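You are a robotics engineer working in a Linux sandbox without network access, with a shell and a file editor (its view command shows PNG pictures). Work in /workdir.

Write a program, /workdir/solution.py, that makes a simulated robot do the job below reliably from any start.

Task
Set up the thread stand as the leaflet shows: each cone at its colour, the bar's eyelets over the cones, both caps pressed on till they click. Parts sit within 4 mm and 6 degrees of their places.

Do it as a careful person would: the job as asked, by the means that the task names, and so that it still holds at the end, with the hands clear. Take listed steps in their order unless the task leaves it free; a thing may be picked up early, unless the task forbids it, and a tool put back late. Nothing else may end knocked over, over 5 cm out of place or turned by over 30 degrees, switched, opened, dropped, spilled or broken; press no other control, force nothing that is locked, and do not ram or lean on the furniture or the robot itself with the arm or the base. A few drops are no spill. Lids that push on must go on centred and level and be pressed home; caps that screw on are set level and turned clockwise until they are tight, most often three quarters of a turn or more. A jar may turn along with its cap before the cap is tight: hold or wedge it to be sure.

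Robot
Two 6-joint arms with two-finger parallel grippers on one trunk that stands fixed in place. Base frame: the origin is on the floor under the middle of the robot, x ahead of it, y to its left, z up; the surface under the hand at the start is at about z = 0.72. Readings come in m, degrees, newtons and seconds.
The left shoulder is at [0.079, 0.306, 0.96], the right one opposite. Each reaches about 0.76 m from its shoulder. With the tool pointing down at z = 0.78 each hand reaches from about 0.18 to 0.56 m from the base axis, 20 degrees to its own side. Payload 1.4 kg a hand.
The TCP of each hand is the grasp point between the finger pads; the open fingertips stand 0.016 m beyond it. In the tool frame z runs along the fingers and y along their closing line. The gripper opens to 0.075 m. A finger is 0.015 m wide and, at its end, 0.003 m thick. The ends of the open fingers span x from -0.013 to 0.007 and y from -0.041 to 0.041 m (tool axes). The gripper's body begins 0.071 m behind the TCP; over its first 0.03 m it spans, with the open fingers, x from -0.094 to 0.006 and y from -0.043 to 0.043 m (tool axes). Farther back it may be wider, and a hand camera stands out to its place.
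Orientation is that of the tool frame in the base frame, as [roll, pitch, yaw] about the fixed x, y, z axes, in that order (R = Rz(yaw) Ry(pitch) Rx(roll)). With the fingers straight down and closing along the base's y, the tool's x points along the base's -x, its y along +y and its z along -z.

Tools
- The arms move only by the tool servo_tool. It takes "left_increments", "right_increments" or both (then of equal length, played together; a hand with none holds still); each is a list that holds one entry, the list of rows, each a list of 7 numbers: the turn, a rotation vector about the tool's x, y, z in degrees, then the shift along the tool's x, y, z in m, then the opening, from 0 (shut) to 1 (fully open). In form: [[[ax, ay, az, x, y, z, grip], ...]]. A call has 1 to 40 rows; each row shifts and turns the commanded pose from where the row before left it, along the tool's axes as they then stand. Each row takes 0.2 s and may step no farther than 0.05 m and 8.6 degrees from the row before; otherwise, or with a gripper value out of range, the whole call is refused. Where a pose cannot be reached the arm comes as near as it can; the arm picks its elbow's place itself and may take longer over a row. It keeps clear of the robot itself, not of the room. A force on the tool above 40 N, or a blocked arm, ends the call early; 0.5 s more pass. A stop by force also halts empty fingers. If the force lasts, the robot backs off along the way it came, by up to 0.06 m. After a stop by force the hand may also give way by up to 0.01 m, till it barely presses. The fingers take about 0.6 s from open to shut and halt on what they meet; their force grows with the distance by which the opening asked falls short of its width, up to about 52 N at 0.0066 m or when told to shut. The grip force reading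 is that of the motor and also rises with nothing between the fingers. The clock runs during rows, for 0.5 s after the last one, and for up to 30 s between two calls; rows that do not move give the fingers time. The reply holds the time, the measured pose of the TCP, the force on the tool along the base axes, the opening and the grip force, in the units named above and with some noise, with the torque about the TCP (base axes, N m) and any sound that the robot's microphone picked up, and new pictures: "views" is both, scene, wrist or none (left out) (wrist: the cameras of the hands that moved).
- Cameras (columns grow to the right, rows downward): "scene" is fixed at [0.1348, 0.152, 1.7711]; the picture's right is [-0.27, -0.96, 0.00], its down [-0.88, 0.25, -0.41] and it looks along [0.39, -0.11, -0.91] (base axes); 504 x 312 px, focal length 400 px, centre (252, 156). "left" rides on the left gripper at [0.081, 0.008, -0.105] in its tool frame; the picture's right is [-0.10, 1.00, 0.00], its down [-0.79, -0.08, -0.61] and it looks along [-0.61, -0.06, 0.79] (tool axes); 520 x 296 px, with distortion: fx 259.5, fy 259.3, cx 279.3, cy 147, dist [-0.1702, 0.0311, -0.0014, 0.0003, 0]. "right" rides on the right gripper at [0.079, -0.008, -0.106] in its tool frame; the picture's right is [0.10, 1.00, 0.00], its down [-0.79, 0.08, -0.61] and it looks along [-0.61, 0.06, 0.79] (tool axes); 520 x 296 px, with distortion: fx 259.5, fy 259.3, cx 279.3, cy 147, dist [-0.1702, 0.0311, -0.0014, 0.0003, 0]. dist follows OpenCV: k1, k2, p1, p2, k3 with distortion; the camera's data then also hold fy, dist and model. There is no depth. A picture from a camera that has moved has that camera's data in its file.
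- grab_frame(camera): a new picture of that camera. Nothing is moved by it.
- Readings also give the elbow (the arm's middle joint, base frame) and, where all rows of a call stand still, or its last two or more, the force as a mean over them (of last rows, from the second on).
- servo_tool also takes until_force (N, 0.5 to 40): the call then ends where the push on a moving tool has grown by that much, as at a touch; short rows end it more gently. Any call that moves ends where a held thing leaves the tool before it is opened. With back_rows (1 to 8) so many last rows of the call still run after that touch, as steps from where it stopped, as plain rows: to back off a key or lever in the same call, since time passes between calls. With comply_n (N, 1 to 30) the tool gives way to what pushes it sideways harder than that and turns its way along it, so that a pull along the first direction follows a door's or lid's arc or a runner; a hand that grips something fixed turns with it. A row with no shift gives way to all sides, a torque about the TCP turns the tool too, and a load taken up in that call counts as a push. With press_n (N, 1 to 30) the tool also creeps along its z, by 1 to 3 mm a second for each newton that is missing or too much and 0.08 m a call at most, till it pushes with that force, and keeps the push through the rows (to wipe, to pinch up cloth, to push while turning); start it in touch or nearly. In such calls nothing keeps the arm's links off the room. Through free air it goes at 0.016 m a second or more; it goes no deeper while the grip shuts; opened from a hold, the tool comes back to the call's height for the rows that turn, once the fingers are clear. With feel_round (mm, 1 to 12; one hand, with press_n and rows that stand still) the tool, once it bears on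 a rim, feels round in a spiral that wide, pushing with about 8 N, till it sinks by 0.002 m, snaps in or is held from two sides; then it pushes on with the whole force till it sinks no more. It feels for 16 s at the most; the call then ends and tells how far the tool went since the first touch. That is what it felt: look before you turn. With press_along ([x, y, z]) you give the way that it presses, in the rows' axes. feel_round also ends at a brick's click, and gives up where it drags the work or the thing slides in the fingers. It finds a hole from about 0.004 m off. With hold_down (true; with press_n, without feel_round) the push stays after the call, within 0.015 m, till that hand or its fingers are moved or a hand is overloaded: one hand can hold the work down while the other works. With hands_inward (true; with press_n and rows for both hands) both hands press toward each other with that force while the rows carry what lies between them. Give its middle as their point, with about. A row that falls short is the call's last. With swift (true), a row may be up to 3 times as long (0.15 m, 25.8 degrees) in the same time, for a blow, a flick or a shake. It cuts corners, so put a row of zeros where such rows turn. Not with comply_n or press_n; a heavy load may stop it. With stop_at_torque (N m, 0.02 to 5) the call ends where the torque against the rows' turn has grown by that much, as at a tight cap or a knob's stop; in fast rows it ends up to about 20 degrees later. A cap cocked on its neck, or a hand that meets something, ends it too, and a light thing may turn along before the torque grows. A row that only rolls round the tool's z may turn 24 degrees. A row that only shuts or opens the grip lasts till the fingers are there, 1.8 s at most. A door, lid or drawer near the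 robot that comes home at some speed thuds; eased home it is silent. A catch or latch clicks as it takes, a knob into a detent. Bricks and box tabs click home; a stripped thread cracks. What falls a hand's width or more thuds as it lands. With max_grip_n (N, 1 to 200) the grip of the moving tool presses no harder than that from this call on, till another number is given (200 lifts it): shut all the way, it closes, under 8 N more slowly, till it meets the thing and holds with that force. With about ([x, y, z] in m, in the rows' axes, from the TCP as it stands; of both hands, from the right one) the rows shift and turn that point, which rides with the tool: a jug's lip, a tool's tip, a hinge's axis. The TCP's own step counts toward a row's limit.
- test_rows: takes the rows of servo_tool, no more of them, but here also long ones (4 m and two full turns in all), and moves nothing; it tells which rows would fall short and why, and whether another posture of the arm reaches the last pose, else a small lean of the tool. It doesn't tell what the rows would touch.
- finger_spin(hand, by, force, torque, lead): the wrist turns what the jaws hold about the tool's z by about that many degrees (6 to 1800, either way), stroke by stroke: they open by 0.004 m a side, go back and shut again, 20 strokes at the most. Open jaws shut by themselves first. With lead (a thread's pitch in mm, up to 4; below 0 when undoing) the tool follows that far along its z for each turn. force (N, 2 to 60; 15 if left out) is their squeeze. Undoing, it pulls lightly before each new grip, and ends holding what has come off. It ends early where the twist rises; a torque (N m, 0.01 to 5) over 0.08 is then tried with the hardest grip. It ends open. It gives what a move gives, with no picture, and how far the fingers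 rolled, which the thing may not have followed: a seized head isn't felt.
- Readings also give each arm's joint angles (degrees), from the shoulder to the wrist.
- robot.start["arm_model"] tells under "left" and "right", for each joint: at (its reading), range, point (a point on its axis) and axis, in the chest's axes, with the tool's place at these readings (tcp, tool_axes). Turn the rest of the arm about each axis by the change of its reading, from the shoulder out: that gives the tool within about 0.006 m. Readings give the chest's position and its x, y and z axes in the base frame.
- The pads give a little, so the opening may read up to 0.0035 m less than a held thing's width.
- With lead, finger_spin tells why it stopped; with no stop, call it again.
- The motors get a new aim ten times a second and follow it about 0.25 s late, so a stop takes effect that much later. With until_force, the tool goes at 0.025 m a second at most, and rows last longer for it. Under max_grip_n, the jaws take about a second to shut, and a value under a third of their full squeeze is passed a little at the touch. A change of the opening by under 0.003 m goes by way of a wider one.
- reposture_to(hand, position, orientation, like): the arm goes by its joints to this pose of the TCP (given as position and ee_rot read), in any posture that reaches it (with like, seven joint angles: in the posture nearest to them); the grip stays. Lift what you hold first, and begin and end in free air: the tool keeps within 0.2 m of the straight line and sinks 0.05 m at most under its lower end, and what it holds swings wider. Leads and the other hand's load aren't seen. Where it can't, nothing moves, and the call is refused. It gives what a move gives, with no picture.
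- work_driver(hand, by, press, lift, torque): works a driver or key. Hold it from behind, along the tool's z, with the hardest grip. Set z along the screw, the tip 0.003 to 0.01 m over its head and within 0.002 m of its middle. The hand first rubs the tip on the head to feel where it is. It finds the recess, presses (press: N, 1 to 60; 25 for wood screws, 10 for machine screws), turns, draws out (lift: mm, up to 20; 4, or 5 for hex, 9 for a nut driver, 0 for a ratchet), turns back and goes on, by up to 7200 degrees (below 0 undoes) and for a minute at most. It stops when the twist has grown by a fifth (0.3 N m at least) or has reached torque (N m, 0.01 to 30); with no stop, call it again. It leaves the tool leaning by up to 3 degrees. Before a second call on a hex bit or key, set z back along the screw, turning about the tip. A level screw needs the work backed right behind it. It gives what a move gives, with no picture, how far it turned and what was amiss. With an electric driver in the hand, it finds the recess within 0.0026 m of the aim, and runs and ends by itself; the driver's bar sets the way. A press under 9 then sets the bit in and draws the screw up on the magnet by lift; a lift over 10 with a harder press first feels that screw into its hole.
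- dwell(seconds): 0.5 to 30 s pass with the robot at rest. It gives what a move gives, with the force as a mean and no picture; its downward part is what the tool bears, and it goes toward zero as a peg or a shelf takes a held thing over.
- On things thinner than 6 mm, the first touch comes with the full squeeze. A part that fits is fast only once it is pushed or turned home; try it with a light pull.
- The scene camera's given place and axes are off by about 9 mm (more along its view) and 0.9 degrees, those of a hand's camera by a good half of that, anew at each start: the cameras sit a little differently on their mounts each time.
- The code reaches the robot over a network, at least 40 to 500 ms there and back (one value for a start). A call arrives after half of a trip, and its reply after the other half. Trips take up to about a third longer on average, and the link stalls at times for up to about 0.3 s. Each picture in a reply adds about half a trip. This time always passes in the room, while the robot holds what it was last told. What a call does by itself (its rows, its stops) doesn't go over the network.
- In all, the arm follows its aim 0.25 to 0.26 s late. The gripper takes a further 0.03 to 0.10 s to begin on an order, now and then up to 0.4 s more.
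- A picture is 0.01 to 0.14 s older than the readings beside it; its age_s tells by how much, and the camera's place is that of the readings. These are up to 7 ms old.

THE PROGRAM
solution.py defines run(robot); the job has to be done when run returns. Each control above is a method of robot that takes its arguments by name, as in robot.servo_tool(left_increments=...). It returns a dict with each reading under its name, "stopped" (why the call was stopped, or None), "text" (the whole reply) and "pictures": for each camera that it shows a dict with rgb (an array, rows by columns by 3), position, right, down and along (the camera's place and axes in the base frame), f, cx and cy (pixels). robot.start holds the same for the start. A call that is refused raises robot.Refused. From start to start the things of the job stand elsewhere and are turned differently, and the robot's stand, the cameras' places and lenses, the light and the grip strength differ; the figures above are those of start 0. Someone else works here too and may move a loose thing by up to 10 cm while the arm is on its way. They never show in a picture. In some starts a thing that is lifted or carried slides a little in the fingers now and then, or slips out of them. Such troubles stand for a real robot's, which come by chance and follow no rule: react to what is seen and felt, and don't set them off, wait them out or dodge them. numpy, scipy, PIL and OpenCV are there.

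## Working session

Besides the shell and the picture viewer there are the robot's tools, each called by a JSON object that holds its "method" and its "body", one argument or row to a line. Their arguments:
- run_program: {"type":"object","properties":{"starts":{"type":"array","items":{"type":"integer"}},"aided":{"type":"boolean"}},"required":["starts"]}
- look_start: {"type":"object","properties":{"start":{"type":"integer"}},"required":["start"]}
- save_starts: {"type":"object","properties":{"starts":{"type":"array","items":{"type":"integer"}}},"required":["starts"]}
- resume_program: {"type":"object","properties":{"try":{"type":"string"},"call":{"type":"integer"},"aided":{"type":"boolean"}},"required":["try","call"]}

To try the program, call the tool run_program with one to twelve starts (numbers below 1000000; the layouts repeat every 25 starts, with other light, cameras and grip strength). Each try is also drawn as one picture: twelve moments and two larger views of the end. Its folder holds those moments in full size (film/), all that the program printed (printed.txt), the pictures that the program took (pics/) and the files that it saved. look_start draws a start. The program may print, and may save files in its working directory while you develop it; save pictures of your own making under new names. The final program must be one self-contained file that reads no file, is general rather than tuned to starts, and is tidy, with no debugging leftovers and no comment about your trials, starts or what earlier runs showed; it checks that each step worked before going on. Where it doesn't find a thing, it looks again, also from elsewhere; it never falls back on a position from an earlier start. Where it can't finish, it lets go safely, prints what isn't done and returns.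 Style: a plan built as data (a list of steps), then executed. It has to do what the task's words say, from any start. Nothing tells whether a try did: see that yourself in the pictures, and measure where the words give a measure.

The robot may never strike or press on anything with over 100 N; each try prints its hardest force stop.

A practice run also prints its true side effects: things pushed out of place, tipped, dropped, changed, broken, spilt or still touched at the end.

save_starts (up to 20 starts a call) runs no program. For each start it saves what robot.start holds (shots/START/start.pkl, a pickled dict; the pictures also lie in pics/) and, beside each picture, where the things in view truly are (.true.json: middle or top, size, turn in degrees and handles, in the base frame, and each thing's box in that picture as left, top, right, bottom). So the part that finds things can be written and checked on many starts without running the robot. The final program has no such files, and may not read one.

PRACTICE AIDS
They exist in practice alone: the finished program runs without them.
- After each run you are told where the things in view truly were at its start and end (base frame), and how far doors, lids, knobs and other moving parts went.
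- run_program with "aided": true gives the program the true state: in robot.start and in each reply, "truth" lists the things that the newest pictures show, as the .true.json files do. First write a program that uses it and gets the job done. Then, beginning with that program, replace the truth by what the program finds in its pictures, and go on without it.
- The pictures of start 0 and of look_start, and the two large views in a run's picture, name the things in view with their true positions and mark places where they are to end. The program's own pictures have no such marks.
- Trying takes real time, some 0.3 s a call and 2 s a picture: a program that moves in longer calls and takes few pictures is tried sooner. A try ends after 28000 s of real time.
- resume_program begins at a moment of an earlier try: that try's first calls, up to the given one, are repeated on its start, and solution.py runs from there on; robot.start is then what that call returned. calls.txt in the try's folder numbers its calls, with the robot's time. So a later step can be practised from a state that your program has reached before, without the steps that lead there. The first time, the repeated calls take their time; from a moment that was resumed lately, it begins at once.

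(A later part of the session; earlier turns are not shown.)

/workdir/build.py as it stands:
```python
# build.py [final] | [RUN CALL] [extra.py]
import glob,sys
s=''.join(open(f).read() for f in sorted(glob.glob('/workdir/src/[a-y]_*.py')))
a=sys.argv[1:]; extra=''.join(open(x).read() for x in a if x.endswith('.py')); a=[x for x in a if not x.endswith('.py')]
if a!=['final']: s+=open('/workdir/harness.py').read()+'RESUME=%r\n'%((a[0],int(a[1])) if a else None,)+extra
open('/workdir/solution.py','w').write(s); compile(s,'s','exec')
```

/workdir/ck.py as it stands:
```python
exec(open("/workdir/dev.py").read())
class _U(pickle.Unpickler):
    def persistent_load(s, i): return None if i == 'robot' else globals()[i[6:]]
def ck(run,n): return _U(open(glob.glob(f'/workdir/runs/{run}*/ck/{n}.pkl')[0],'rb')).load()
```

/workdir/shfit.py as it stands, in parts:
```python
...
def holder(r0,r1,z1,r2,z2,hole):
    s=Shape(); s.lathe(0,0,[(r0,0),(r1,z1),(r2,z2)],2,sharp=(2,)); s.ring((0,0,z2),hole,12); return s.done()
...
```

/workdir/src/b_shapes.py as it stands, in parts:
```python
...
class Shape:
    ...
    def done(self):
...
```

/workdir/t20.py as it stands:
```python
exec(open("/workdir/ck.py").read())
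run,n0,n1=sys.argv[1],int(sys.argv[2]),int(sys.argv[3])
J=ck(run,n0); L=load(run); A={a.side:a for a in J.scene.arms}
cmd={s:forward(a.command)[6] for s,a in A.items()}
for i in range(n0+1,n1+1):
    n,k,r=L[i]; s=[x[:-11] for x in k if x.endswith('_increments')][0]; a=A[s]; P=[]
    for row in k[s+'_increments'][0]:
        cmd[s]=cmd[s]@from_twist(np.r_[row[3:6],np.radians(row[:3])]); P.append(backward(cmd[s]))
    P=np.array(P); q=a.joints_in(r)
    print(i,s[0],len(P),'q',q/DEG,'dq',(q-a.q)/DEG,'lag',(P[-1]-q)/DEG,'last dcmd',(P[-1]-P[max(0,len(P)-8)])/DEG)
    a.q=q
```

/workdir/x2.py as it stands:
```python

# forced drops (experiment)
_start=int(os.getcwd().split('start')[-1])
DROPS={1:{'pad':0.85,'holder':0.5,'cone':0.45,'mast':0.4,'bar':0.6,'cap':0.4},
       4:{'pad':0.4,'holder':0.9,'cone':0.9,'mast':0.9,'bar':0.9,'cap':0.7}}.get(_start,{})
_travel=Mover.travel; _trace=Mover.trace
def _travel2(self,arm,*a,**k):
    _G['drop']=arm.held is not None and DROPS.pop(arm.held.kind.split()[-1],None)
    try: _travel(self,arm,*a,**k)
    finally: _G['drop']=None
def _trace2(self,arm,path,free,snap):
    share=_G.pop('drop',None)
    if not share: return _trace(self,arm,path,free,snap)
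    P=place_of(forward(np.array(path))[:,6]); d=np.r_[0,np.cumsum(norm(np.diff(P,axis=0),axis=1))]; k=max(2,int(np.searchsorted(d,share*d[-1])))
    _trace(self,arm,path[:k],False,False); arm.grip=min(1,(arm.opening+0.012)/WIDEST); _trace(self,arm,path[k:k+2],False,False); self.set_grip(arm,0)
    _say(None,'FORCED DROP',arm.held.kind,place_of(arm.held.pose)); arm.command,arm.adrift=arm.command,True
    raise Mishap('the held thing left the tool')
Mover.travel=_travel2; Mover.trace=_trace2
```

View /workdir/v/b.png

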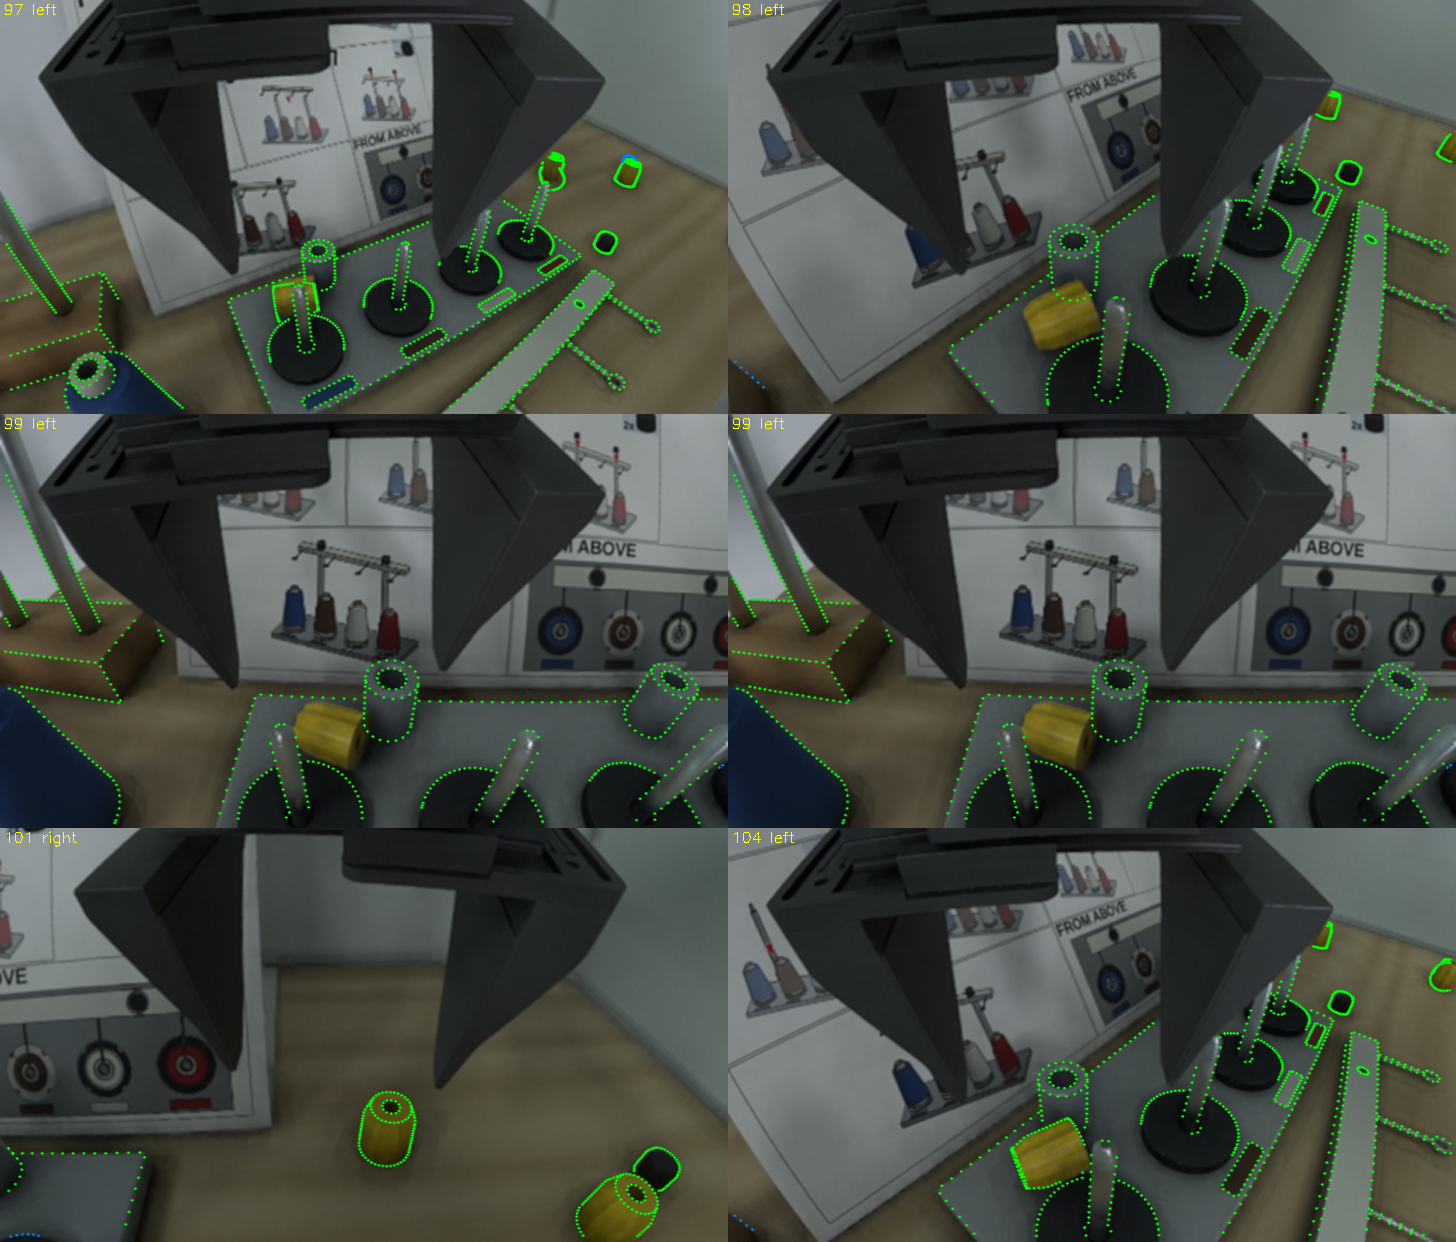

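View /workdir/v/a.png

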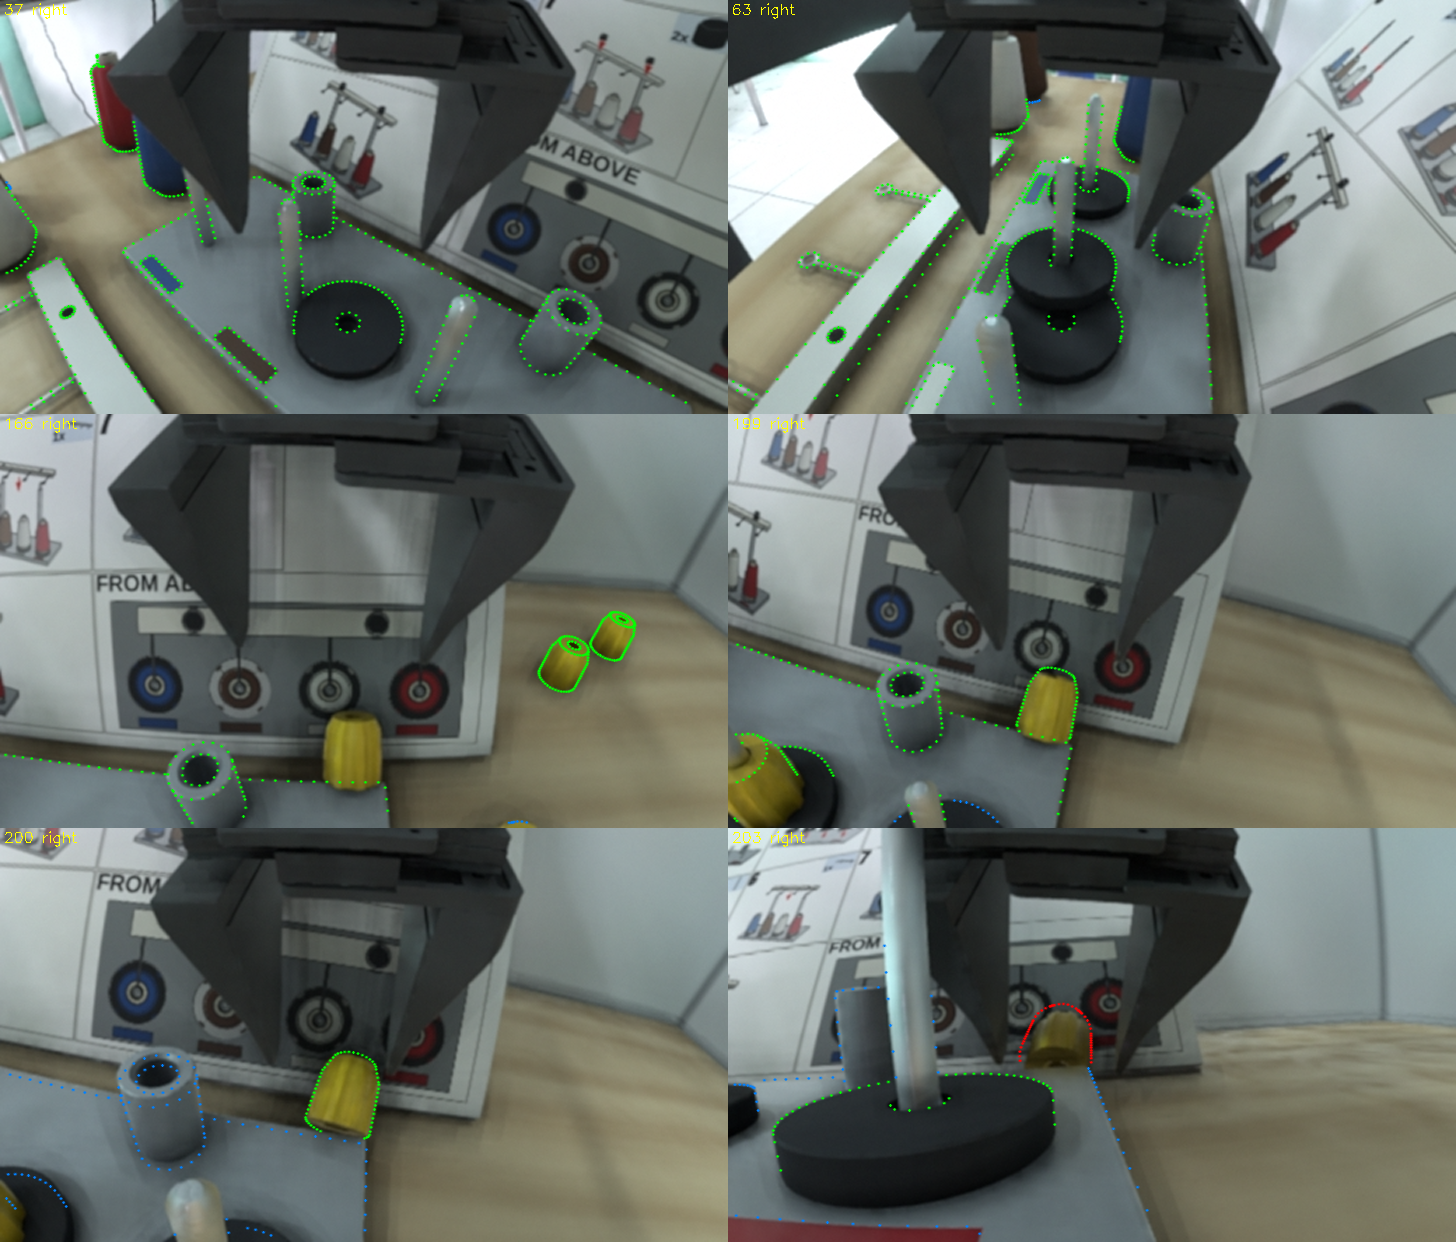

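```bash
cd /workdir; python build.py
```

```text
(no output)
```

{"method": "run_program", "body": {
  "starts": [29,31,34,35,36,37,40,41]
}}

```text
start 29: the program ran to its end; ended at 723 s after 220 calls; force stops 0; side effects: none; picture: runs/019_start29/film.png
truly, at the start (base frame, m): cone pad middle [0.379, -0.178, 0.724], turned 11.0 degrees; cone holder middle [0.584, -0.249, 0.735], turned 173.0 degrees; thread cone middle [0.496, 0.245, 0.767], turned 80.0 degrees; cone pad middle [0.366, -0.276, 0.724], turned 57.0 degrees; cone holder middle [0.52, -0.345, 0.735], turned -89.0 degrees; thread cone middle [0.466, 0.324, 0.767], turned 12.0 degrees; cone pad middle [0.466, -0.414, 0.724], turned 161.0 degrees; cone holder middle [0.363, -0.348, 0.735], turned 79.0 degrees; thread cone middle [0.377, 0.246, 0.767], turned -77.0 degrees; cone pad middle [0.684, -0.257, 0.724], turned 156.0 degrees; cone holder middle [0.511, -0.238, 0.735], turned -73.0 degrees; thread cone middle [0.51, 0.394, 0.767], turned 90.0 degrees; mast middle [0.61, 0.363, 0.817], turned -3.0 degrees; mast middle [0.606, 0.291, 0.817], turned -3.0 degrees; guide bar middle [0.399, -0.005, 0.726], turned -84.0 degrees; mast cap middle [0.464, -0.181, 0.728], turned 65.0 degrees
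truly, at the end (base frame, m): cone pad middle [0.506, 0.058, 0.738], turned 31.0 degrees; thread cone middle [0.506, 0.133, 0.789], turned 67.0 degrees; cone pad middle [0.506, -0.018, 0.738], turned 86.0 degrees; thread cone middle [0.507, 0.058, 0.789], turned -20.0 degrees; cone pad middle [0.506, 0.132, 0.738], turned -128.0 degrees; thread cone middle [0.507, -0.019, 0.789], turned -104.0 degrees; cone pad middle [0.506, -0.092, 0.738], turned 168.0 degrees; thread cone middle [0.507, -0.094, 0.789], turned 37.0 degrees; mast middle [0.563, -0.055, 0.827], turned -45.0 degrees; mast middle [0.563, 0.095, 0.827], turned -24.0 degrees; guide bar middle [0.537, 0.02, 0.905], turned -90.0 degrees; mast cap middle [0.563, -0.055, 0.92], turned -110.0 degrees; mast cap middle [0.563, 0.095, 0.92], turned 88.0 degrees; iron heat dial middle [0.489, 0.57, 0.94], turned to 0.0 degrees (shut 0.0, open 270.0); iron middle [0.474, 0.569, 0.936], turned 0.0 degrees; mast block middle [0.608, 0.327, 0.738], turned -93.0 degrees
truly, parts that move: iron heat dial turns from 0 (shut) to 270 (open) degrees: 0 at the start, 0 to 0 on the way, 0 at the end

start 31: the program ran to its end; ended at 704 s after 227 calls; force stops 0; side effects: none; picture: runs/019_start31/film.png
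truly, at the start (base frame, m): cone pad middle [0.464, -0.506, 0.724], turned 75.0 degrees; cone holder middle [0.542, -0.403, 0.735], turned 105.0 degrees; thread cone middle [0.475, 0.226, 0.767], turned 172.0 degrees; cone pad middle [0.504, -0.257, 0.724], turned 21.0 degrees; cone holder middle [0.606, -0.383, 0.735], turned 147.0 degrees; thread cone middle [0.428, 0.297, 0.767], turned -180.0 degrees; cone pad middle [0.616, -0.31, 0.724], turned 167.0 degrees; cone holder middle [0.709, -0.345, 0.735], turned -96.0 degrees; thread cone middle [0.394, 0.199, 0.767], turned -177.0 degrees; cone pad middle [0.448, -0.35, 0.724], turned 97.0 degrees; cone holder middle [0.369, -0.431, 0.735], turned -104.0 degrees; thread cone middle [0.556, 0.307, 0.767], turned -97.0 degrees; mast middle [0.682, 0.308, 0.817], turned 6.0 degrees; mast middle [0.69, 0.236, 0.817], turned 6.0 degrees; guide bar middle [0.375, -0.035, 0.726], turned -87.0 degrees; mast cap middle [0.407, -0.241, 0.728], turned -10.0 degrees
truly, at the end (base frame, m): cone pad middle [0.507, -0.142, 0.738], turned -180.0 degrees; thread cone middle [0.507, 0.082, 0.789], turned 156.0 degrees; cone pad middle [0.506, 0.007, 0.738], turned 50.0 degrees; thread cone middle [0.507, 0.008, 0.789], turned 147.0 degrees; cone pad middle [0.506, -0.068, 0.738], turned -165.0 degrees; thread cone middle [0.507, -0.069, 0.789], turned 162.0 degrees; cone pad middle [0.506, 0.083, 0.738], turned 146.0 degrees; thread cone middle [0.506, -0.143, 0.789], turned -122.0 degrees; mast middle [0.563, -0.105, 0.827], turned -33.0 degrees; mast middle [0.563, 0.045, 0.827], turned -17.0 degrees; guide bar middle [0.538, -0.031, 0.905], turned -90.0 degrees; mast cap middle [0.563, -0.105, 0.92], turned 1.0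 degrees; mast cap middle [0.563, 0.045, 0.92], turned 146.0 degrees; iron heat dial middle [0.489, 0.52, 0.94], turned to 0.0 degrees (shut 0.0, open 270.0); iron middle [0.474, 0.519, 0.936], turned 0.0 degrees
truly, parts that move: iron heat dial turns from 0 (shut) to 270 (open) degrees: 0 at the start, 0 to 0 on the way, 0 at the end

start 34: the program ran to its end; ended at 485 s after 136 calls; force stops 0; side effects: none; picture: runs/019_start34/film.png
truly, at the start (base frame, m): cone pad middle [0.535, -0.139, 0.724], turned -65.0 degrees; cone holder middle [0.486, -0.331, 0.735], turned -167.0 degrees; thread cone middle [0.436, 0.327, 0.767], turned 113.0 degrees; cone pad middle [0.543, -0.399, 0.724], turned -49.0 degrees; cone holder middle [0.79, -0.354, 0.735], turned -28.0 degrees; thread cone middle [0.458, 0.432, 0.767], turned 102.0 degrees; cone pad middle [0.708, -0.249, 0.724], turned 44.0 degrees; cone holder middle [0.456, -0.141, 0.735], turned -168.0 degrees; thread cone middle [0.457, 0.245, 0.767], turned 115.0 degrees; cone pad middle [0.455, -0.253, 0.724], turned 3.0 degrees; cone holder middle [0.465, -0.394, 0.735], turned 22.0 degrees; thread cone middle [0.635, 0.387, 0.767], turned -130.0 degrees; mast middle [0.759, 0.42, 0.817], turned -25.0 degrees; mast middle [0.729, 0.355, 0.817], turned -25.0 degrees; guide bar middle [0.444, 0.07, 0.726], turned -90.0 degrees; mast cap middle [0.394, -0.354, 0.728], turned 66.0 degrees
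truly, at the end (base frame, m): cone pad middle [0.557, 0.181, 0.738], turned -27.0 degrees; cone holder middle [0.556, 0.107, 0.757], turned -117.0 degrees; thread cone middle [0.436, 0.327, 0.767], turned 113.0 degrees; cone pad middle [0.555, -0.044, 0.738], turned 50.0 degrees; cone holder middle [0.79, -0.354, 0.735], turned -28.0 degrees; thread cone middle [0.458, 0.432, 0.767], turned 102.0 degrees; cone pad middle [0.556, 0.031, 0.738], turned 62.0 degrees; cone holder middle [0.556, 0.182, 0.757], turned -133.0 degrees; thread cone middle [0.457, 0.245, 0.767], turned 115.0 degrees; cone pad middle [0.555, 0.106, 0.738], turned 53.0 degrees; cone holder middle [0.555, 0.031, 0.757], turned 99.0 degrees; thread cone middle [0.635, 0.387, 0.767], turned -130.0 degrees; mast middle [0.759, 0.42, 0.817], turned -25.0 degrees; mast middle [0.729, 0.355, 0.817], turned -25.0 degrees; guide bar middle [0.444, 0.07, 0.726], turned -90.0 degrees; mast cap middle [0.394, -0.354, 0.728], turned 66.0 degrees
Stopped, as no holder is in sight and in reach. Not done: holder 4, cone 4, cone 3, cone 2, cone 1, mast 1, mast 2, bar 1, cap 1, cap 2.

start 35: the program ran to its end; ended at 837 s after 231 calls; force stops 0; side effects: none; picture: runs/019_start35/film.png
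truly, at the start (base frame, m): cone pad middle [0.395, -0.313, 0.724], turned -9.0 degrees; cone holder middle [0.478, -0.312, 0.735], turned -158.0 degrees; thread cone middle [0.436, 0.316, 0.767], turned 180.0 degrees; cone pad middle [0.325, -0.149, 0.724], turned -32.0 degrees; cone holder middle [0.415, -0.208, 0.735], turned 101.0 degrees; thread cone middle [0.36, 0.351, 0.767], turned 92.0 degrees; cone pad middle [0.566, -0.311, 0.724], turned 59.0 degrees; cone holder middle [0.478, -0.212, 0.735], turned 81.0 degrees; thread cone middle [0.327, 0.264, 0.767], turned -110.0 degrees; cone pad middle [0.423, -0.44, 0.724], turned 90.0 degrees; cone holder middle [0.273, -0.426, 0.735], turned -151.0 degrees; thread cone middle [0.44, 0.395, 0.767], turned 79.0 degrees; mast middle [0.597, 0.354, 0.817], turned -10.0 degrees; mast middle [0.585, 0.283, 0.817], turned -10.0 degrees; guide bar middle [0.348, 0.041, 0.726], turned -95.0 degrees; mast cap middle [0.361, -0.379, 0.728], turned -180.0 degrees
truly, at the end (base frame, m): cone pad middle [0.457, 0.132, 0.738], turned 50.0 degrees; thread cone middle [0.456, 0.132, 0.789], turned 156.0 degrees; cone pad middle [0.457, -0.018, 0.738], turned -27.0 degrees; thread cone middle [0.457, 0.057, 0.789], turned 51.0 degrees; cone pad middle [0.458, 0.058, 0.738], turned 104.0 degrees; thread cone middle [0.457, -0.018, 0.789], turned -142.0 degrees; cone pad middle [0.458, -0.092, 0.738], turned 172.0 degrees; thread cone middle [0.458, -0.093, 0.789], turned 21.0 degrees; mast middle [0.513, -0.055, 0.827], turned -50.0 degrees; mast middle [0.513, 0.095, 0.827], turned -31.0 degrees; guide bar middle [0.488, 0.02, 0.905], turned -90.0 degrees; mast cap middle [0.513, -0.055, 0.92], turned -136.0 degrees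; mast cap middle [0.513, 0.095, 0.92], turned 165.0 degrees; iron heat dial middle [0.439, 0.57, 0.94], turned to 0.0 degrees (shut 0.0, open 270.0); iron middle [0.424, 0.569, 0.936], turned 0.0 degrees; mast block middle [0.59, 0.318, 0.738], turned -100.0 degrees
truly, parts that move: iron heat dial turns from 0 (shut) to 270 (open) degrees: 0 at the start, 0 to 0 on the way, 0 at the end

start 36: the program ran to its end; ended at 693 s after 216 calls; force stops 0; side effects: none; picture: runs/019_start36/film.png
truly, at the start (base frame, m): cone pad middle [0.373, -0.188, 0.724], turned -7.0 degrees; cone holder middle [0.512, -0.164, 0.735], turned 166.0 degrees; thread cone middle [0.486, 0.24, 0.767], turned 134.0 degrees; cone pad middle [0.368, -0.286, 0.724], turned 140.0 degrees; cone holder middle [0.453, -0.425, 0.735], turned 145.0 degrees; thread cone middle [0.37, 0.401, 0.767], turned 109.0 degrees; cone pad middle [0.537, -0.258, 0.724], turned -7.0 degrees; cone holder middle [0.69, -0.3, 0.735], turned 143.0 degrees; thread cone middle [0.399, 0.285, 0.767], turned -79.0 degrees; cone pad middle [0.529, -0.404, 0.724], turned 52.0 degrees; cone holder middle [0.626, -0.331, 0.735], turned -58.0 degrees; thread cone middle [0.529, 0.332, 0.767], turned 130.0 degrees; mast middle [0.692, 0.379, 0.817], turned 2.0 degrees; mast middle [0.695, 0.307, 0.817], turned 2.0 degrees; guide bar middle [0.392, -0.014, 0.726], turned -86.0 degrees; mast cap middle [0.398, -0.39, 0.728], turned 113.0 degrees
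truly, at the end (base frame, m): cone pad middle [0.507, -0.093, 0.738], turned -2.0 degrees; thread cone middle [0.506, 0.132, 0.789], turned 122.0 degrees; cone pad middle [0.507, -0.017, 0.738], turned 173.0 degrees; thread cone middle [0.507, 0.056, 0.789], turned 62.0 degrees; cone pad middle [0.507, 0.057, 0.738], turned 27.0 degrees; thread cone middle [0.508, -0.016, 0.789], turned -112.0 degrees; cone pad middle [0.507, 0.133, 0.738], turned 117.0 degrees; thread cone middle [0.508, -0.091, 0.789], turned 92.0 degrees; mast middle [0.563, -0.055, 0.827], turned -42.0 degrees; mast middle [0.563, 0.095, 0.827], turned -22.0 degrees; guide bar middle [0.538, 0.021, 0.905], turned -90.0 degrees; mast cap middle [0.563, -0.054, 0.92], turned 156.0 degrees; mast cap middle [0.563, 0.095, 0.92], turned 52.0 degrees; iron heat dial middle [0.489, 0.57, 0.94], turned to 0.0 degrees (shut 0.0, open 270.0); iron middle [0.474, 0.569, 0.936], turned 0.0 degrees
truly, parts that move: iron heat dial turns from 0 (shut) to 270 (open) degrees: 0 at the start, 0 to 0 on the way, 0 at the end

start 37: the program ran to its end; ended at 703 s after 228 calls; force stops 0; side effects: none; picture: runs/019_start37/film.png
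truly, at the start (base frame, m): cone pad middle [0.398, -0.412, 0.724], turned 97.0 degrees; cone holder middle [0.53, -0.217, 0.735], turned -82.0 degrees; thread cone middle [0.475, 0.213, 0.767], turned -7.0 degrees; cone pad middle [0.418, -0.316, 0.724], turned 106.0 degrees; cone holder middle [0.469, -0.407, 0.735], turned 160.0 degrees; thread cone middle [0.387, 0.296, 0.767], turned 109.0 degrees; cone pad middle [0.662, -0.291, 0.724], turned 83.0 degrees; cone holder middle [0.446, -0.184, 0.735], turned 57.0 degrees; thread cone middle [0.395, 0.211, 0.767], turned 12.0 degrees; cone pad middle [0.527, -0.32, 0.724], turned -77.0 degrees; cone holder middle [0.739, -0.239, 0.735], turned -145.0 degrees; thread cone middle [0.519, 0.384, 0.767], turned 146.0 degrees; mast middle [0.643, 0.375, 0.817], turned 1.0 degrees; mast middle [0.645, 0.303, 0.817], turned 1.0 degrees; guide bar middle [0.386, 0.011, 0.726], turned -91.0 degrees; mast cap middle [0.438, -0.229, 0.728], turned 93.0 degrees
truly, at the end (base frame, m): cone pad middle [0.507, -0.093, 0.738], turned 141.0 degrees; thread cone middle [0.507, 0.131, 0.789], turned -16.0 degrees; cone pad middle [0.507, -0.018, 0.738], turned 141.0 degrees; thread cone middle [0.507, 0.058, 0.789], turned 81.0 degrees; cone pad middle [0.507, 0.132, 0.738], turned 126.0 degrees; thread cone middle [0.507, -0.019, 0.789], turned -7.0 degrees; cone pad middle [0.506, 0.058, 0.738], turned -34.0 degrees; thread cone middle [0.508, -0.093, 0.789], turned 95.0 degrees; mast middle [0.563, -0.055, 0.827], turned -42.0 degrees; mast middle [0.563, 0.095, 0.827], turned -22.0 degrees; guide bar middle [0.538, 0.02, 0.905], turned -90.0 degrees; mast cap middle [0.563, 0.095, 0.92], turned 123.0 degrees; mast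 cap middle [0.563, -0.055, 0.92], turned -142.0 degrees; iron heat dial middle [0.489, 0.57, 0.94], turned to 0.0 degrees (shut 0.0, open 270.0); iron middle [0.474, 0.569, 0.936], turned 0.0 degrees; mast block middle [0.643, 0.338, 0.738], turned -89.0 degrees
truly, parts that move: iron heat dial turns from 0 (shut) to 270 (open) degrees: 0 at the start, 0 to 0 on the way, 0 at the end

start 40: the program ran to its end; ended at 788 s after 248 calls; force stops 0; side effects: none; picture: runs/019_start40/film.png
truly, at the start (base frame, m): cone pad middle [0.608, -0.301, 0.724], turned -98.0 degrees; cone holder middle [0.432, -0.369, 0.735], turned 140.0 degrees; thread cone middle [0.546, 0.263, 0.767], turned 14.0 degrees; cone pad middle [0.522, -0.425, 0.724], turned -162.0 degrees; cone holder middle [0.729, -0.368, 0.735], turned 109.0 degrees; thread cone middle [0.379, 0.371, 0.767], turned 37.0 degrees; cone pad middle [0.544, -0.206, 0.724], turned -43.0 degrees; cone holder middle [0.654, -0.236, 0.735], turned -14.0 degrees; thread cone middle [0.426, 0.246, 0.767], turned 70.0 degrees; cone pad middle [0.387, -0.228, 0.724], turned 151.0 degrees; cone holder middle [0.365, -0.318, 0.735], turned 8.0 degrees; thread cone middle [0.516, 0.356, 0.767], turned 104.0 degrees; mast middle [0.673, 0.371, 0.817], turned 4.0 degrees; mast middle [0.678, 0.299, 0.817], turned 4.0 degrees; guide bar middle [0.394, 0.019, 0.726], turned 89.0 degrees; mast cap middle [0.452, -0.437, 0.728], turned 112.0 degrees
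truly, at the end (base frame, m): cone pad middle [0.506, -0.017, 0.738], turned -65.0 degrees; thread cone middle [0.506, 0.133, 0.789], turned -3.0 degrees; cone pad middle [0.508, -0.092, 0.738], turned -116.0 degrees; thread cone middle [0.507, 0.058, 0.789], turned -4.0 degrees; cone pad middle [0.507, 0.058, 0.738], turned -15.0 degrees; thread cone middle [0.507, -0.019, 0.789], turned 41.0 degrees; cone pad middle [0.507, 0.132, 0.738], turned -177.0 degrees; thread cone middle [0.507, -0.093, 0.789], turned 48.0 degrees; mast middle [0.563, -0.055, 0.827], turned -38.0 degrees; mast middle [0.563, 0.095, 0.827], turned -18.0 degrees; guide bar middle [0.538, 0.019, 0.905], turned -90.0 degrees; mast cap middle [0.563, -0.055, 0.92], turned -174.0 degrees; mast cap middle [0.563, 0.095, 0.92], turned 178.0 degrees; iron heat dial middle [0.489, 0.57, 0.94], turned to 0.0 degrees (shut 0.0, open 270.0); iron middle [0.474, 0.569, 0.936], turned 0.0 degrees
truly, parts that move: iron heat dial turns from 0 (shut) to 270 (open) degrees: 0 at the start, 0 to 0 on the way, 0 at the end

start 41: the program ran to its end; ended at 338 s after 101 calls; force stops 0; side effects: none; picture: runs/019_start41/film.png
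truly, at the start (base frame, m): cone pad middle [0.456, -0.275, 0.724], turned -51.0 degrees; cone holder middle [0.554, -0.187, 0.735], turned -115.0 degrees; thread cone middle [0.5, 0.228, 0.767], turned 176.0 degrees; cone pad middle [0.621, -0.281, 0.724], turned -41.0 degrees; cone holder middle [0.703, -0.352, 0.735], turned -171.0 degrees; thread cone middle [0.394, 0.361, 0.767], turned -51.0 degrees; cone pad middle [0.374, -0.245, 0.724], turned 75.0 degrees; cone holder middle [0.599, -0.42, 0.735], turned -130.0 degrees; thread cone middle [0.421, 0.27, 0.767], turned 48.0 degrees; cone pad middle [0.372, -0.379, 0.724], turned 5.0 degrees; cone holder middle [0.676, -0.21, 0.735], turned 123.0 degrees; thread cone middle [0.505, 0.354, 0.767], turned -23.0 degrees; mast middle [0.662, 0.372, 0.817], turned -9.0 degrees; mast middle [0.652, 0.301, 0.817], turned -9.0 degrees; guide bar middle [0.379, 0.036, 0.726], turned 96.0 degrees; mast cap middle [0.371, -0.437, 0.728], turned 64.0 degrees
truly, at the end (base frame, m): cone pad middle [0.507, 0.132, 0.738], turned -10.0 degrees; cone holder middle [0.507, 0.058, 0.757], turned -87.0 degrees; thread cone middle [0.5, 0.228, 0.767], turned 176.0 degrees; cone pad middle [0.506, -0.092, 0.738], turned -14.0 degrees; cone holder middle [0.507, -0.017, 0.757], turned -133.0 degrees; thread cone middle [0.394, 0.361, 0.767], turned -51.0 degrees; cone pad middle [0.507, -0.017, 0.738], turned 95.0 degrees; cone holder middle [0.507, 0.133, 0.757], turned -59.0 degrees; thread cone middle [0.421, 0.27, 0.767], turned 48.0 degrees; cone pad middle [0.507, 0.057, 0.738], turned 58.0 degrees; cone holder middle [0.676, -0.21, 0.735], turned 123.0 degrees; thread cone middle [0.505, 0.354, 0.767], turned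 -23.0 degrees; mast middle [0.662, 0.372, 0.817], turned -9.0 degrees; mast middle [0.652, 0.301, 0.817], turned -9.0 degrees; guide bar middle [0.379, 0.036, 0.726], turned 96.0 degrees; mast cap middle [0.371, -0.437, 0.728], turned 64.0 degrees
Stopped, as no holder is in sight and in reach. Not done: holder 4, cone 4, cone 3, cone 2, cone 1, mast 1, mast 2, bar 1, cap 1, cap 2.
```

```bash
cd /workdir
python sm.py 019 | sed -E 's/\{[0-9]+ held True [^}]*\}/h/g; s/np\.(float|int)64//g' | cut -c1-2300
```

```text
##### 019_start29 220 END real=980
14 pad0 r c0.49 t40 g h aaael | 26 pad1 r c0.24 t25 g h aael | 37 pad2 r c0.21 t15 gaaeel | 49 pad3 r c0.34 t35 gggael | 61 holder0 r c0.23 t40 gaaael | 73 holder1 r c0.03 t25 gaaaeel | 86 holder2 r c0.01 t25 gggael | 98 holder3 r c0.01 t25 gggael | 110 cone3 l c0.16 t35 gggael | 123 cone2 l c0.02 t25 gael | 133 cone1 l c0.02 t25 gael | 143 cone0 l c0.01 t25 gael | 153 mast0 l c0.01 t50 gaael | 164 mast1 l c0.02 t50 gaaaael | 177 bar0 r c0.66 t35 ggael | 189 cap0 r c0.52 t45 ggael*p | 202 cap1 r c0.19 t35 gaaaeea {214 held None [ 0.  0.  0. -0. -0.  0.]} el*p
##### 019_start31 227 END real=995
 {14    misses [('white cone', 0.18, 126, 0.6, 1.0)]}  | 15 pad0 r c0.33 t30 gaeel | 26 pad1 r c0.22 t25 g h aaael | 38 pad2 r c0.22 t25 g h aael | 49 pad3 r c0.71 t45 gaael | 60 holder0 r c0.07 t30 ggggaaael | 75 holder1 r c0.01 t25 gaaael | 87 holder2 r c0.02 t25 gaaael | 99 holder3 r c0.12 t45 gaael | 110 cone3 l c0.39 t45 gael | 121 cone2 l c0.07 t30 ggael | 132 cone1 l c0.01 t25 gael | 142 cone0 l c0.01 t25 gael | 152 mast0 l c0.02 t50 gaaaaae h eaaael | 171 mast1 l c0.04 t50 gaaaaeel | 185 bar0 r c0.56 t30 ggael | 197 cap0 r c0.27 t45 gaaaael*p | 212 cap1 r c0.16 t30 ggaaaae*l
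##### 019_start34 136 END real=724
15 pad0 l c0.56 t40 gaael | 26 pad1 r c0.46 t45 gaael {38    misses [('base', 0.79, 270, 2.1, 0.59)]}  | 38 pad2 r c0.38 t40 gaeeaaaeel | 54 pad3 r c0.70 t45 g h ael | 64 holder0 l c0.29 t30 g {70    misses [('base', 0.76, 341, 1.5, 0.74)]} aael | 76 holder1 r c0.13 t40 gaae h eaaaee {92 watch [0.46 0.26 0.89] 0.3302964471599375 [-0.11 -0.45 -4.24]}  {92 watched [ 0.26 -0.17 -4.28]} aaeeaaaeeaaaeeaael | 122 holder2 r c0.30 t50 gael {133 seek holder [ 0.78 -0.36  0.73]}  {134 look at [ 0.78 -0.36  0.74] right 0 [ 0.51 -0.34  0.93]}  {135 look at [ 0.78 -0.36  0.73] right -30 [ 0.63 -0.29  0.78]}  {136 found True [(array([ 0.79, -0.36,  0.74]), (0.0324423001881278), (2))]} 
##### 019_start35 231 END real=1132
14 pad0 r c0.50 t30 gaael | 25 pad1 r c0.30 t25 ggaael | 37 pad2 r c0.22 t10 gael | 47 pad3 r c0.62 t45 g h aaeeaaaaee {63 watch [0.36 0.07 0.89] 0.32946764486601005 [-0.71 -0.18 -0.61]}  {63 watched [ 1.07  1.09 -1.26]} aeel | 70 holder0 r c0.27 t30 gaael | 82 holder1 r c0.09 t25 ggaael | 94 holder2 r c0.03 t25 gaael | 105 holder3 r c0.87 t30 gaaael | 117 cone3 l c0.15 t30 gael | 128 cone2 l c0.06 t20 gael | 138 cone1 l c0.02 t25 gael | 148 cone0 l c0.02 t25 gaael | 159 mast0 l c0.02 t50 gaaaaael | 173 mast1 l c0.03 t50 gaaaeel | 186 bar0 r c0.14 t45 ggaeeael | 201 cap0 r c0.27 t40 ggaaael*p | 216 cap1 r c0.12 t25 ggaael*p
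##### 019_start36 216 END real=962
15 pad0 r c0.47 t35 g h ael | 25 pad1 r c0.26 t25 gaaeel | 37 pad2 r c0.23 t15 ggael | 48 pad3 r c0.21 t5 gael | 58 holder0 r c0.23 t35 gaaeeaee {71 watch [0.43 0.3  0.89] 0.32831707118917736 [ 0.34 -0.2  -4.17]}  {71 watched [ 0.62  0.03 -4.32]} aael | 79 holder1 r c0.06 t25 gael | 90 holder2 r c0.11 t40 g h aeel | 101 holder3 r c0.15 t25 gael | 111 cone3 l c0.16 t35 gael | 122 cone2 l c0.01 t25 gael | 132 cone1 l c0.02 t25 gael | 142 cone0 l c0.01 t25 gael | 152 mast0 l c0.01 t50 gaael | 163 mast1 l c0.02 t50 gael | 173 bar0 r c0.61 t30 ggaaael | 187 cap0 r c0.33 t45 ggaaaael*p | 203 cap1 r c0.23 t30 gael*p
##### 019_start37 228 END real=1030
15 pad0 r c0.47 t35 gaael | 26 pad1 r c0.25 t25 gaael | 37 pad2 r c0.21 t15 gaael | 48 pad3 r c0.22 t25 ggggaaael | 63 holder0 r c0.25 t40 gaaaeel | 76 holder1 r c0.05 t25 ggaaaael | 90 holder2 r c0.04 t25 gaaael | 102 holder3 r c0.39 t50 gaaaael | 115 cone3 l c0.15 t35 gael | 126 cone2 l c0.03 t25 ggael | 137 cone1 l c0.02 t25 gael | 147 cone0 l c0.02 t25 gael | 157 mast0 l c0.01 t50 gaaael | 169 mast1 l c0.02 t50 gaaael | 181 bar0 l c0.65 t30 gaaaaael | 195 cap0 r c0.55 t45  {197    misses [('cap', 0.12, 53, 5.2, -1), ('cap', 0.18, 53, 14.9, -1), ('cap', 0.07, 53, 1.6, 1.0)]}  {198 MISHAP the cap is not where it was}  | 198 cap0 r c0.55 t45 ggaaaael*p | 214 cap1 r c0.68 t45 ggael*p
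##### 019_start40 248 END real=1116
15 pad0 r c0.45 t35 g h aeeaaaee {29 watch [0.35 0.25 0.88] 0.3286156934194547 [ 0.59  1.34 -3.9 ]}  {29 watched [ 0.28  1.   -3.68]} ael | 35 pad1 r c0.26 t25 ggaaell | 49 pad2 r c0.24 t25 ggael | 60 pad3 r c0.41 t45 gggael | 72 holder0 r c0.22 t40 gaaeel | 84 holder1 r c0.05 t25 gaaeel | 96 holder2 r c0.13 t40 ggael | 107 holder3 r c0.17 t50 gaaeeaaael | 123 cone3 l c0.18 t35 gggael | 136 cone2 l c0.03 t25 ggael | 147 cone1 l c0.02 t25 ggael | 158 cone0 l c0.02 t25 gael | 168 mast0 l c0.03 t50 gaaael | 180 mast1 l c0.03 t50 gaaaaaeaaael | 198 bar0 l RELAY c0.96 t25 gl | 207 bar0 l c0.53 t30 ggggael | 220 cap0 r c0.57 t45 ggaaaeel*p | 237 cap1 r c0.46 t45 gga* {245 held None [ 0.01  0.   -0.   -0.    0.    0.01]} e
##### 019_start41 101 END real=491
15 pad0 r c0.46 t35 gael | 25 pad1 r c0.24 t25 ggael | 36 pad2 r c0.21 t15  {37    misses [('pad', 0.12, 81, 5.3, -1), ('pad', 0.17, 81, 15.9, -1), ('pad', 0.03, 81, 0.3, 1.0)]}  {38 MISHAP the pad is not where it was}  | 38 pad2 r c0.22 t15 gggael | 50 pad3 r c0.22 t25 ggg h aeel | 63 holder0 r c0.23 t40 gaael | 74 holder1 r c0.04 t25 gggaael | 87 holder2 r c0.09 t40 ggael {98 seek holder [ 0.67 -0.21  0.73]}  {99 look at [ 0.67 -0.21  0.74] right 0 [ 0.48 -0.24  0.93]}  {100 look at [ 0.67 -0.21  0.73] right -30 [ 0.49 -0.24  0.86]}  {101 found True [(array([ 0.67, -0.21,  0.74]), (0.010175164401327715), (2))]} 
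```

```bash
cd /workdir; awk '$1>=81 && $1<=122' runs/019_start34/out.txt | grep -v held | cut -c1-120; python t20.py 019_start34 76 92 2>&1 | cut -c1-200; awk '$1>=20 && $1<=34' runs/019_start40/out.txt | cut -c1-120;  awk '$1>=55 && $1<=70' runs/019_start35/out.txt | cut -c1-120
```

```text
83 aim [-1.61 -1.23 -2.41] 0.6 deg
84 aim [-1.64 -0.22 -4.26] 0.5 deg
85 engage [ 3.19  1.09 -0.56]
86 engage [ 2.76  0.74 -1.  ]
87 aim [-2.34 -0.15 -4.35] 0.7 deg
88 aim [0.65 1.6  3.17] 0.1 deg
89 aim [-0.4   1.02  2.63] 0.1 deg
90 engage [ 0.11 -0.49 -4.09]
91 engage [-0.11 -0.45 -4.24]
92 watch [0.46 0.26 0.89] 0.3302964471599375 [-0.11 -0.45 -4.24]
92 watched [ 0.26 -0.17 -4.28]
94 aim [ 1.77 -0.91  2.  ] 0.1 deg
96 aim [-0.18 -1.39 -2.23] 0.3 deg
97 engage [ 2.27  1.89 -0.79]
98 engage [ 2.28  2.   -0.9 ]
100 aim [-1.68  0.1  -0.79] 0.3 deg
102 aim [0.19 1.85 3.72] 0.2 deg
104 aim [ 0.76 -1.57  0.82] 0.1 deg
105 engage [ 0.58  1.07 -3.24]
106 engage [ 0.53  0.89 -3.34]
108 aim [ 1.62 -1.17 -0.57] 0.2 deg
110 aim [-3.11  2.    0.84] 0.4 deg
112 aim [-0.12 -1.11 -1.58] 0.2 deg
113 engage [ 1.46  2.19 -1.24]
114 engage [ 4.3   4.06 -0.16]
116 aim [2.34 0.17 3.56] 0.2 deg
118 aim [-1.4   0.65 -1.19] 0.4 deg
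119 engage [ -0.43  -1.02 -12.07]
120 lower [-0.7   0.08  0.27]
122 seated True [-0.03  0.2  -0.64  0.12  0.19 -0.  ]
122 CHECKPOINT t=422 real=642
122 == ('holder', 2) direct right (0, 0, 17) cost 0.30 tilt 50 [ 0.46 -0.4   0.72] lean 0
77 l 21 q [  9.35 -11.07  94.69  82.05   0.15  -0.52] dq [ 22.74 -53.19  15.34  53.98   0.62  -0.48] lag [ 0.07 -0.47  0.13  0.92  0.05 -0.12] last dcmd [  7.26 -12.94   0.37  17.87   0.01  -0.05]
78 r 14 q [ -3.72  23.4  119.5   -4.32   1.2   -0.22] dq [  2.99  36.41  24.16 -85.01   0.8   -0.96] lag [ 0.3   0.58  0.54 -0.74  0.33 -0.02] last dcmd [  0.99  13.39   8.92 -31.53   0.13  -0.2 ]
79 r 12 q [ -3.52  35.31 115.29 -12.52   0.7    0.2 ] dq [ 0.2  11.9  -4.21 -8.2  -0.5   0.43] lag [ 0.11  0.64 -0.2  -1.06 -0.46  0.26] last dcmd [ 0.01  6.74 -2.41 -4.59 -0.18  0.12]
80 r 2 q [ -3.55  35.37 115.23 -12.61   0.58   0.19] dq [-0.03  0.07 -0.06 -0.09 -0.12 -0.01] lag [ 0.14  0.58 -0.14 -0.98 -0.34  0.27] last dcmd [0. 0. 0. 0. 0. 0.]
81 r 8 q [ -3.83  29.31 114.96  -6.02   0.3    0.2 ] dq [-0.27 -6.06 -0.27  6.58 -0.28  0.01] lag [-0.01 -0.97 -0.57  0.31 -0.16 -0.04] last dcmd [-0.4  -5.8  -0.87  6.12 -0.09 -0.29]
82 r 21 q [40.09 65.19 26.72 45.39 -0.67 -0.17] dq [ 43.92  35.87 -88.23  51.41  -0.97  -0.38] lag [ 0.11  0.93 -0.46  0.2  -0.12 -0.08] last dcmd [  7.01   5.81 -14.22   8.25  -0.11  -0.02]
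83 r 8 q [39.56 65.8  29.53 42.48 -0.79 -0.53] dq [-0.53  0.61  2.8  -2.9  -0.12 -0.35] lag [-0.25  0.73  0.71 -1.25 -0.4  -0.16] last dcmd [-0.53  0.4   2.73 -3.24 -0.26 -0.19]
84 r 12 q [39.76 65.9  29.82 41.88 -0.99 -0.31] dq [ 0.2   0.1   0.29 -0.61 -0.2   0.21] lag [ 0.04  0.85 -0.62 -0.07  0.02  0.2 ] last dcmd [ 0.54  2.02  2.61 -3.05  0.33  0.24]
85 r 7 q [39.44 66.48 29.35 40.91 -0.71 -0.53] dq [-0.32  0.58 -0.47 -0.97  0.28 -0.21] lag [-0.18  1.28 -0.29 -1.18  0.6  -0.39] last dcmd [-0.38  0.95 -0.14 -1.27  0.63 -0.44]
86 r 6 q [39.85 66.01 30.9  39.23 -0.54 -0.31] dq [ 0.41 -0.47  1.56 -1.67  0.17  0.21] lag [ 0.26  1.75  0.24 -0.53  0.49  0.28] last dcmd [ 0.56  0.14  1.04 -0.9   0.06  0.71]
87 r 13 q [39.63 60.49 43.02 29.49 -1.28  0.13] dq [-0.22 -5.53 12.12 -9.75 -0.73  0.45] lag [ 0.05  0.65 -0.42 -0.27 -0.06  0.3 ] last dcmd [ 0.54  2.07  1.45 -2.04  0.34  0.03]
88 r 14 q [39.44 60.33 41.92 30.09 -1.44 -0.34] dq [-0.2  -0.16 -1.1   0.61 -0.16 -0.48] lag [ 0.12  0.89 -0.32 -0.15 -0.    0.14] last dcmd [ 0.53  2.31  1.97 -2.76  0.36  0.35]
89 r 11 q [39.38 60.04 42.59 29.75 -1.72 -0.41] dq [-0.06 -0.29  0.67 -0.34 -0.28 -0.07] lag [ 0.08  1.06 -0.38 -0.28 -0.04 -0.04] last dcmd [ 0.52  2.29  1.93 -2.69  0.34  0.34]
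90 r 10 q [39.2  61.   43.41 28.25 -2.03 -0.61] dq [-0.18  0.96  0.82 -1.5  -0.31 -0.2 ] lag [-0.33  1.62  0.24 -1.46 -0.27 -0.37] last dcmd [-0.21  1.16  0.44 -1.67 -0.11 -0.19]
91 r 5 q [39.18 60.94 43.54 28.12 -1.89 -0.66] dq [-0.03 -0.06  0.13 -0.13  0.14 -0.06] lag [-0.39  1.86 -0.89 -1.67  0.76 -0.55] last dcmd [-0.08  0.49 -0.25 -0.6   0.59 -0.2 ]
92 l 21 q [ 10.41  18.9  101.66  37.11  50.71  59.94] dq [  1.05  29.97   6.98 -44.95  50.56  60.46] lag [-0.02  0.72  0.11 -0.82  0.46  0.2 ] last dcmd [ 0.13  4.8   1.07 -7.28  8.15  9.71]
20 held True [0.11 0.47 0.29 1.78 0.12 0.03]
21 aim [-0.76 -0.66 -7.25] 0.3 deg
22 held True [-0.19  0.06  0.16  0.2  -0.09  0.  ]
22 engage [ 0.12 -0.5  -4.64]
23 held True [-0.14  0.01  0.08  0.07 -0.    0.  ]
23 engage [-0.12  0.24 -4.75]
24 aim [-1.91 -2.75 -5.24] 1.0 deg
25 aim [-0.43 -0.32  4.  ] 0.5 deg
26 aim [-0.03 -0.   -1.03] 0.8 deg
27 held True [-0.11  0.    0.07  0.05 -0.07  0.01]
27 engage [ 0.59  1.75 -3.73]
28 held True [-0.06  0.    0.04  0.04 -0.04  0.  ]
28 engage [ 0.59  1.34 -3.9 ]
29 watch [0.35 0.25 0.88] 0.3286156934194547 [ 0.59  1.34 -3.9 ]
29 watched [ 0.28  1.   -3.68]
31 aim [-0.3   0.2   1.64] 0.4 deg
32 held True [ 0.01  0.01 -0.02  0.02 -0.02  0.  ]
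32 engage [ 0.19 -0.38 -9.93]
33 lower [-0.96 -1.43  0.7 ]
55 held True [-0.    0.03  0.03  0.15  0.2   0.  ]
55 engage [-1.35 -0.57 -1.71]
56 held True [ 0.08 -0.    0.01  0.05  0.08  0.  ]
56 engage [-1.84 -1.1  -2.11]
57 aim [ 0.71 -1.84 -0.82] 0.5 deg
58 aim [-1.51  2.35 -0.54] 0.6 deg
59 aim [ 1.57 -2.11  0.29] 0.4 deg
60 aim [ 0.12 -0.06 -0.02] 0.3 deg
61 held True [-0.04 -0.02  0.01  0.    0.06  0.  ]
61 engage [-0.48 -0.24 -0.34]
62 held True [ 0.02  0.01 -0.01  0.02  0.06  0.  ]
62 engage [-0.71 -0.18 -0.61]
63 watch [0.36 0.07 0.89] 0.32946764486601005 [-0.71 -0.18 -0.61]
63 watched [ 1.07  1.09 -1.26]
65 aim [ 1.13 -0.62 -0.11] 0.5 deg
66 held True [ 0.17 -0.07  0.05  0.02 -0.08  0.02]
66 engage [-0.82  0.41 -4.56]
67 held True [ 0.05 -0.09  0.04 -0.   -0.11  0.02]
67 engage [ -1.64  -0.01 -11.54]
68 lower [-0.95 -0.82  0.63]
70 seated True [ 0.04 -0.33  0.11  0.04 -0.15 -0.  ]
70 CHECKPOINT t=260 real=358
70 == ('holder', 0) direct right (0, 0, 17) cost 0.27 tilt 30 [ 0.47 -0.32  0.72] lean 0
```

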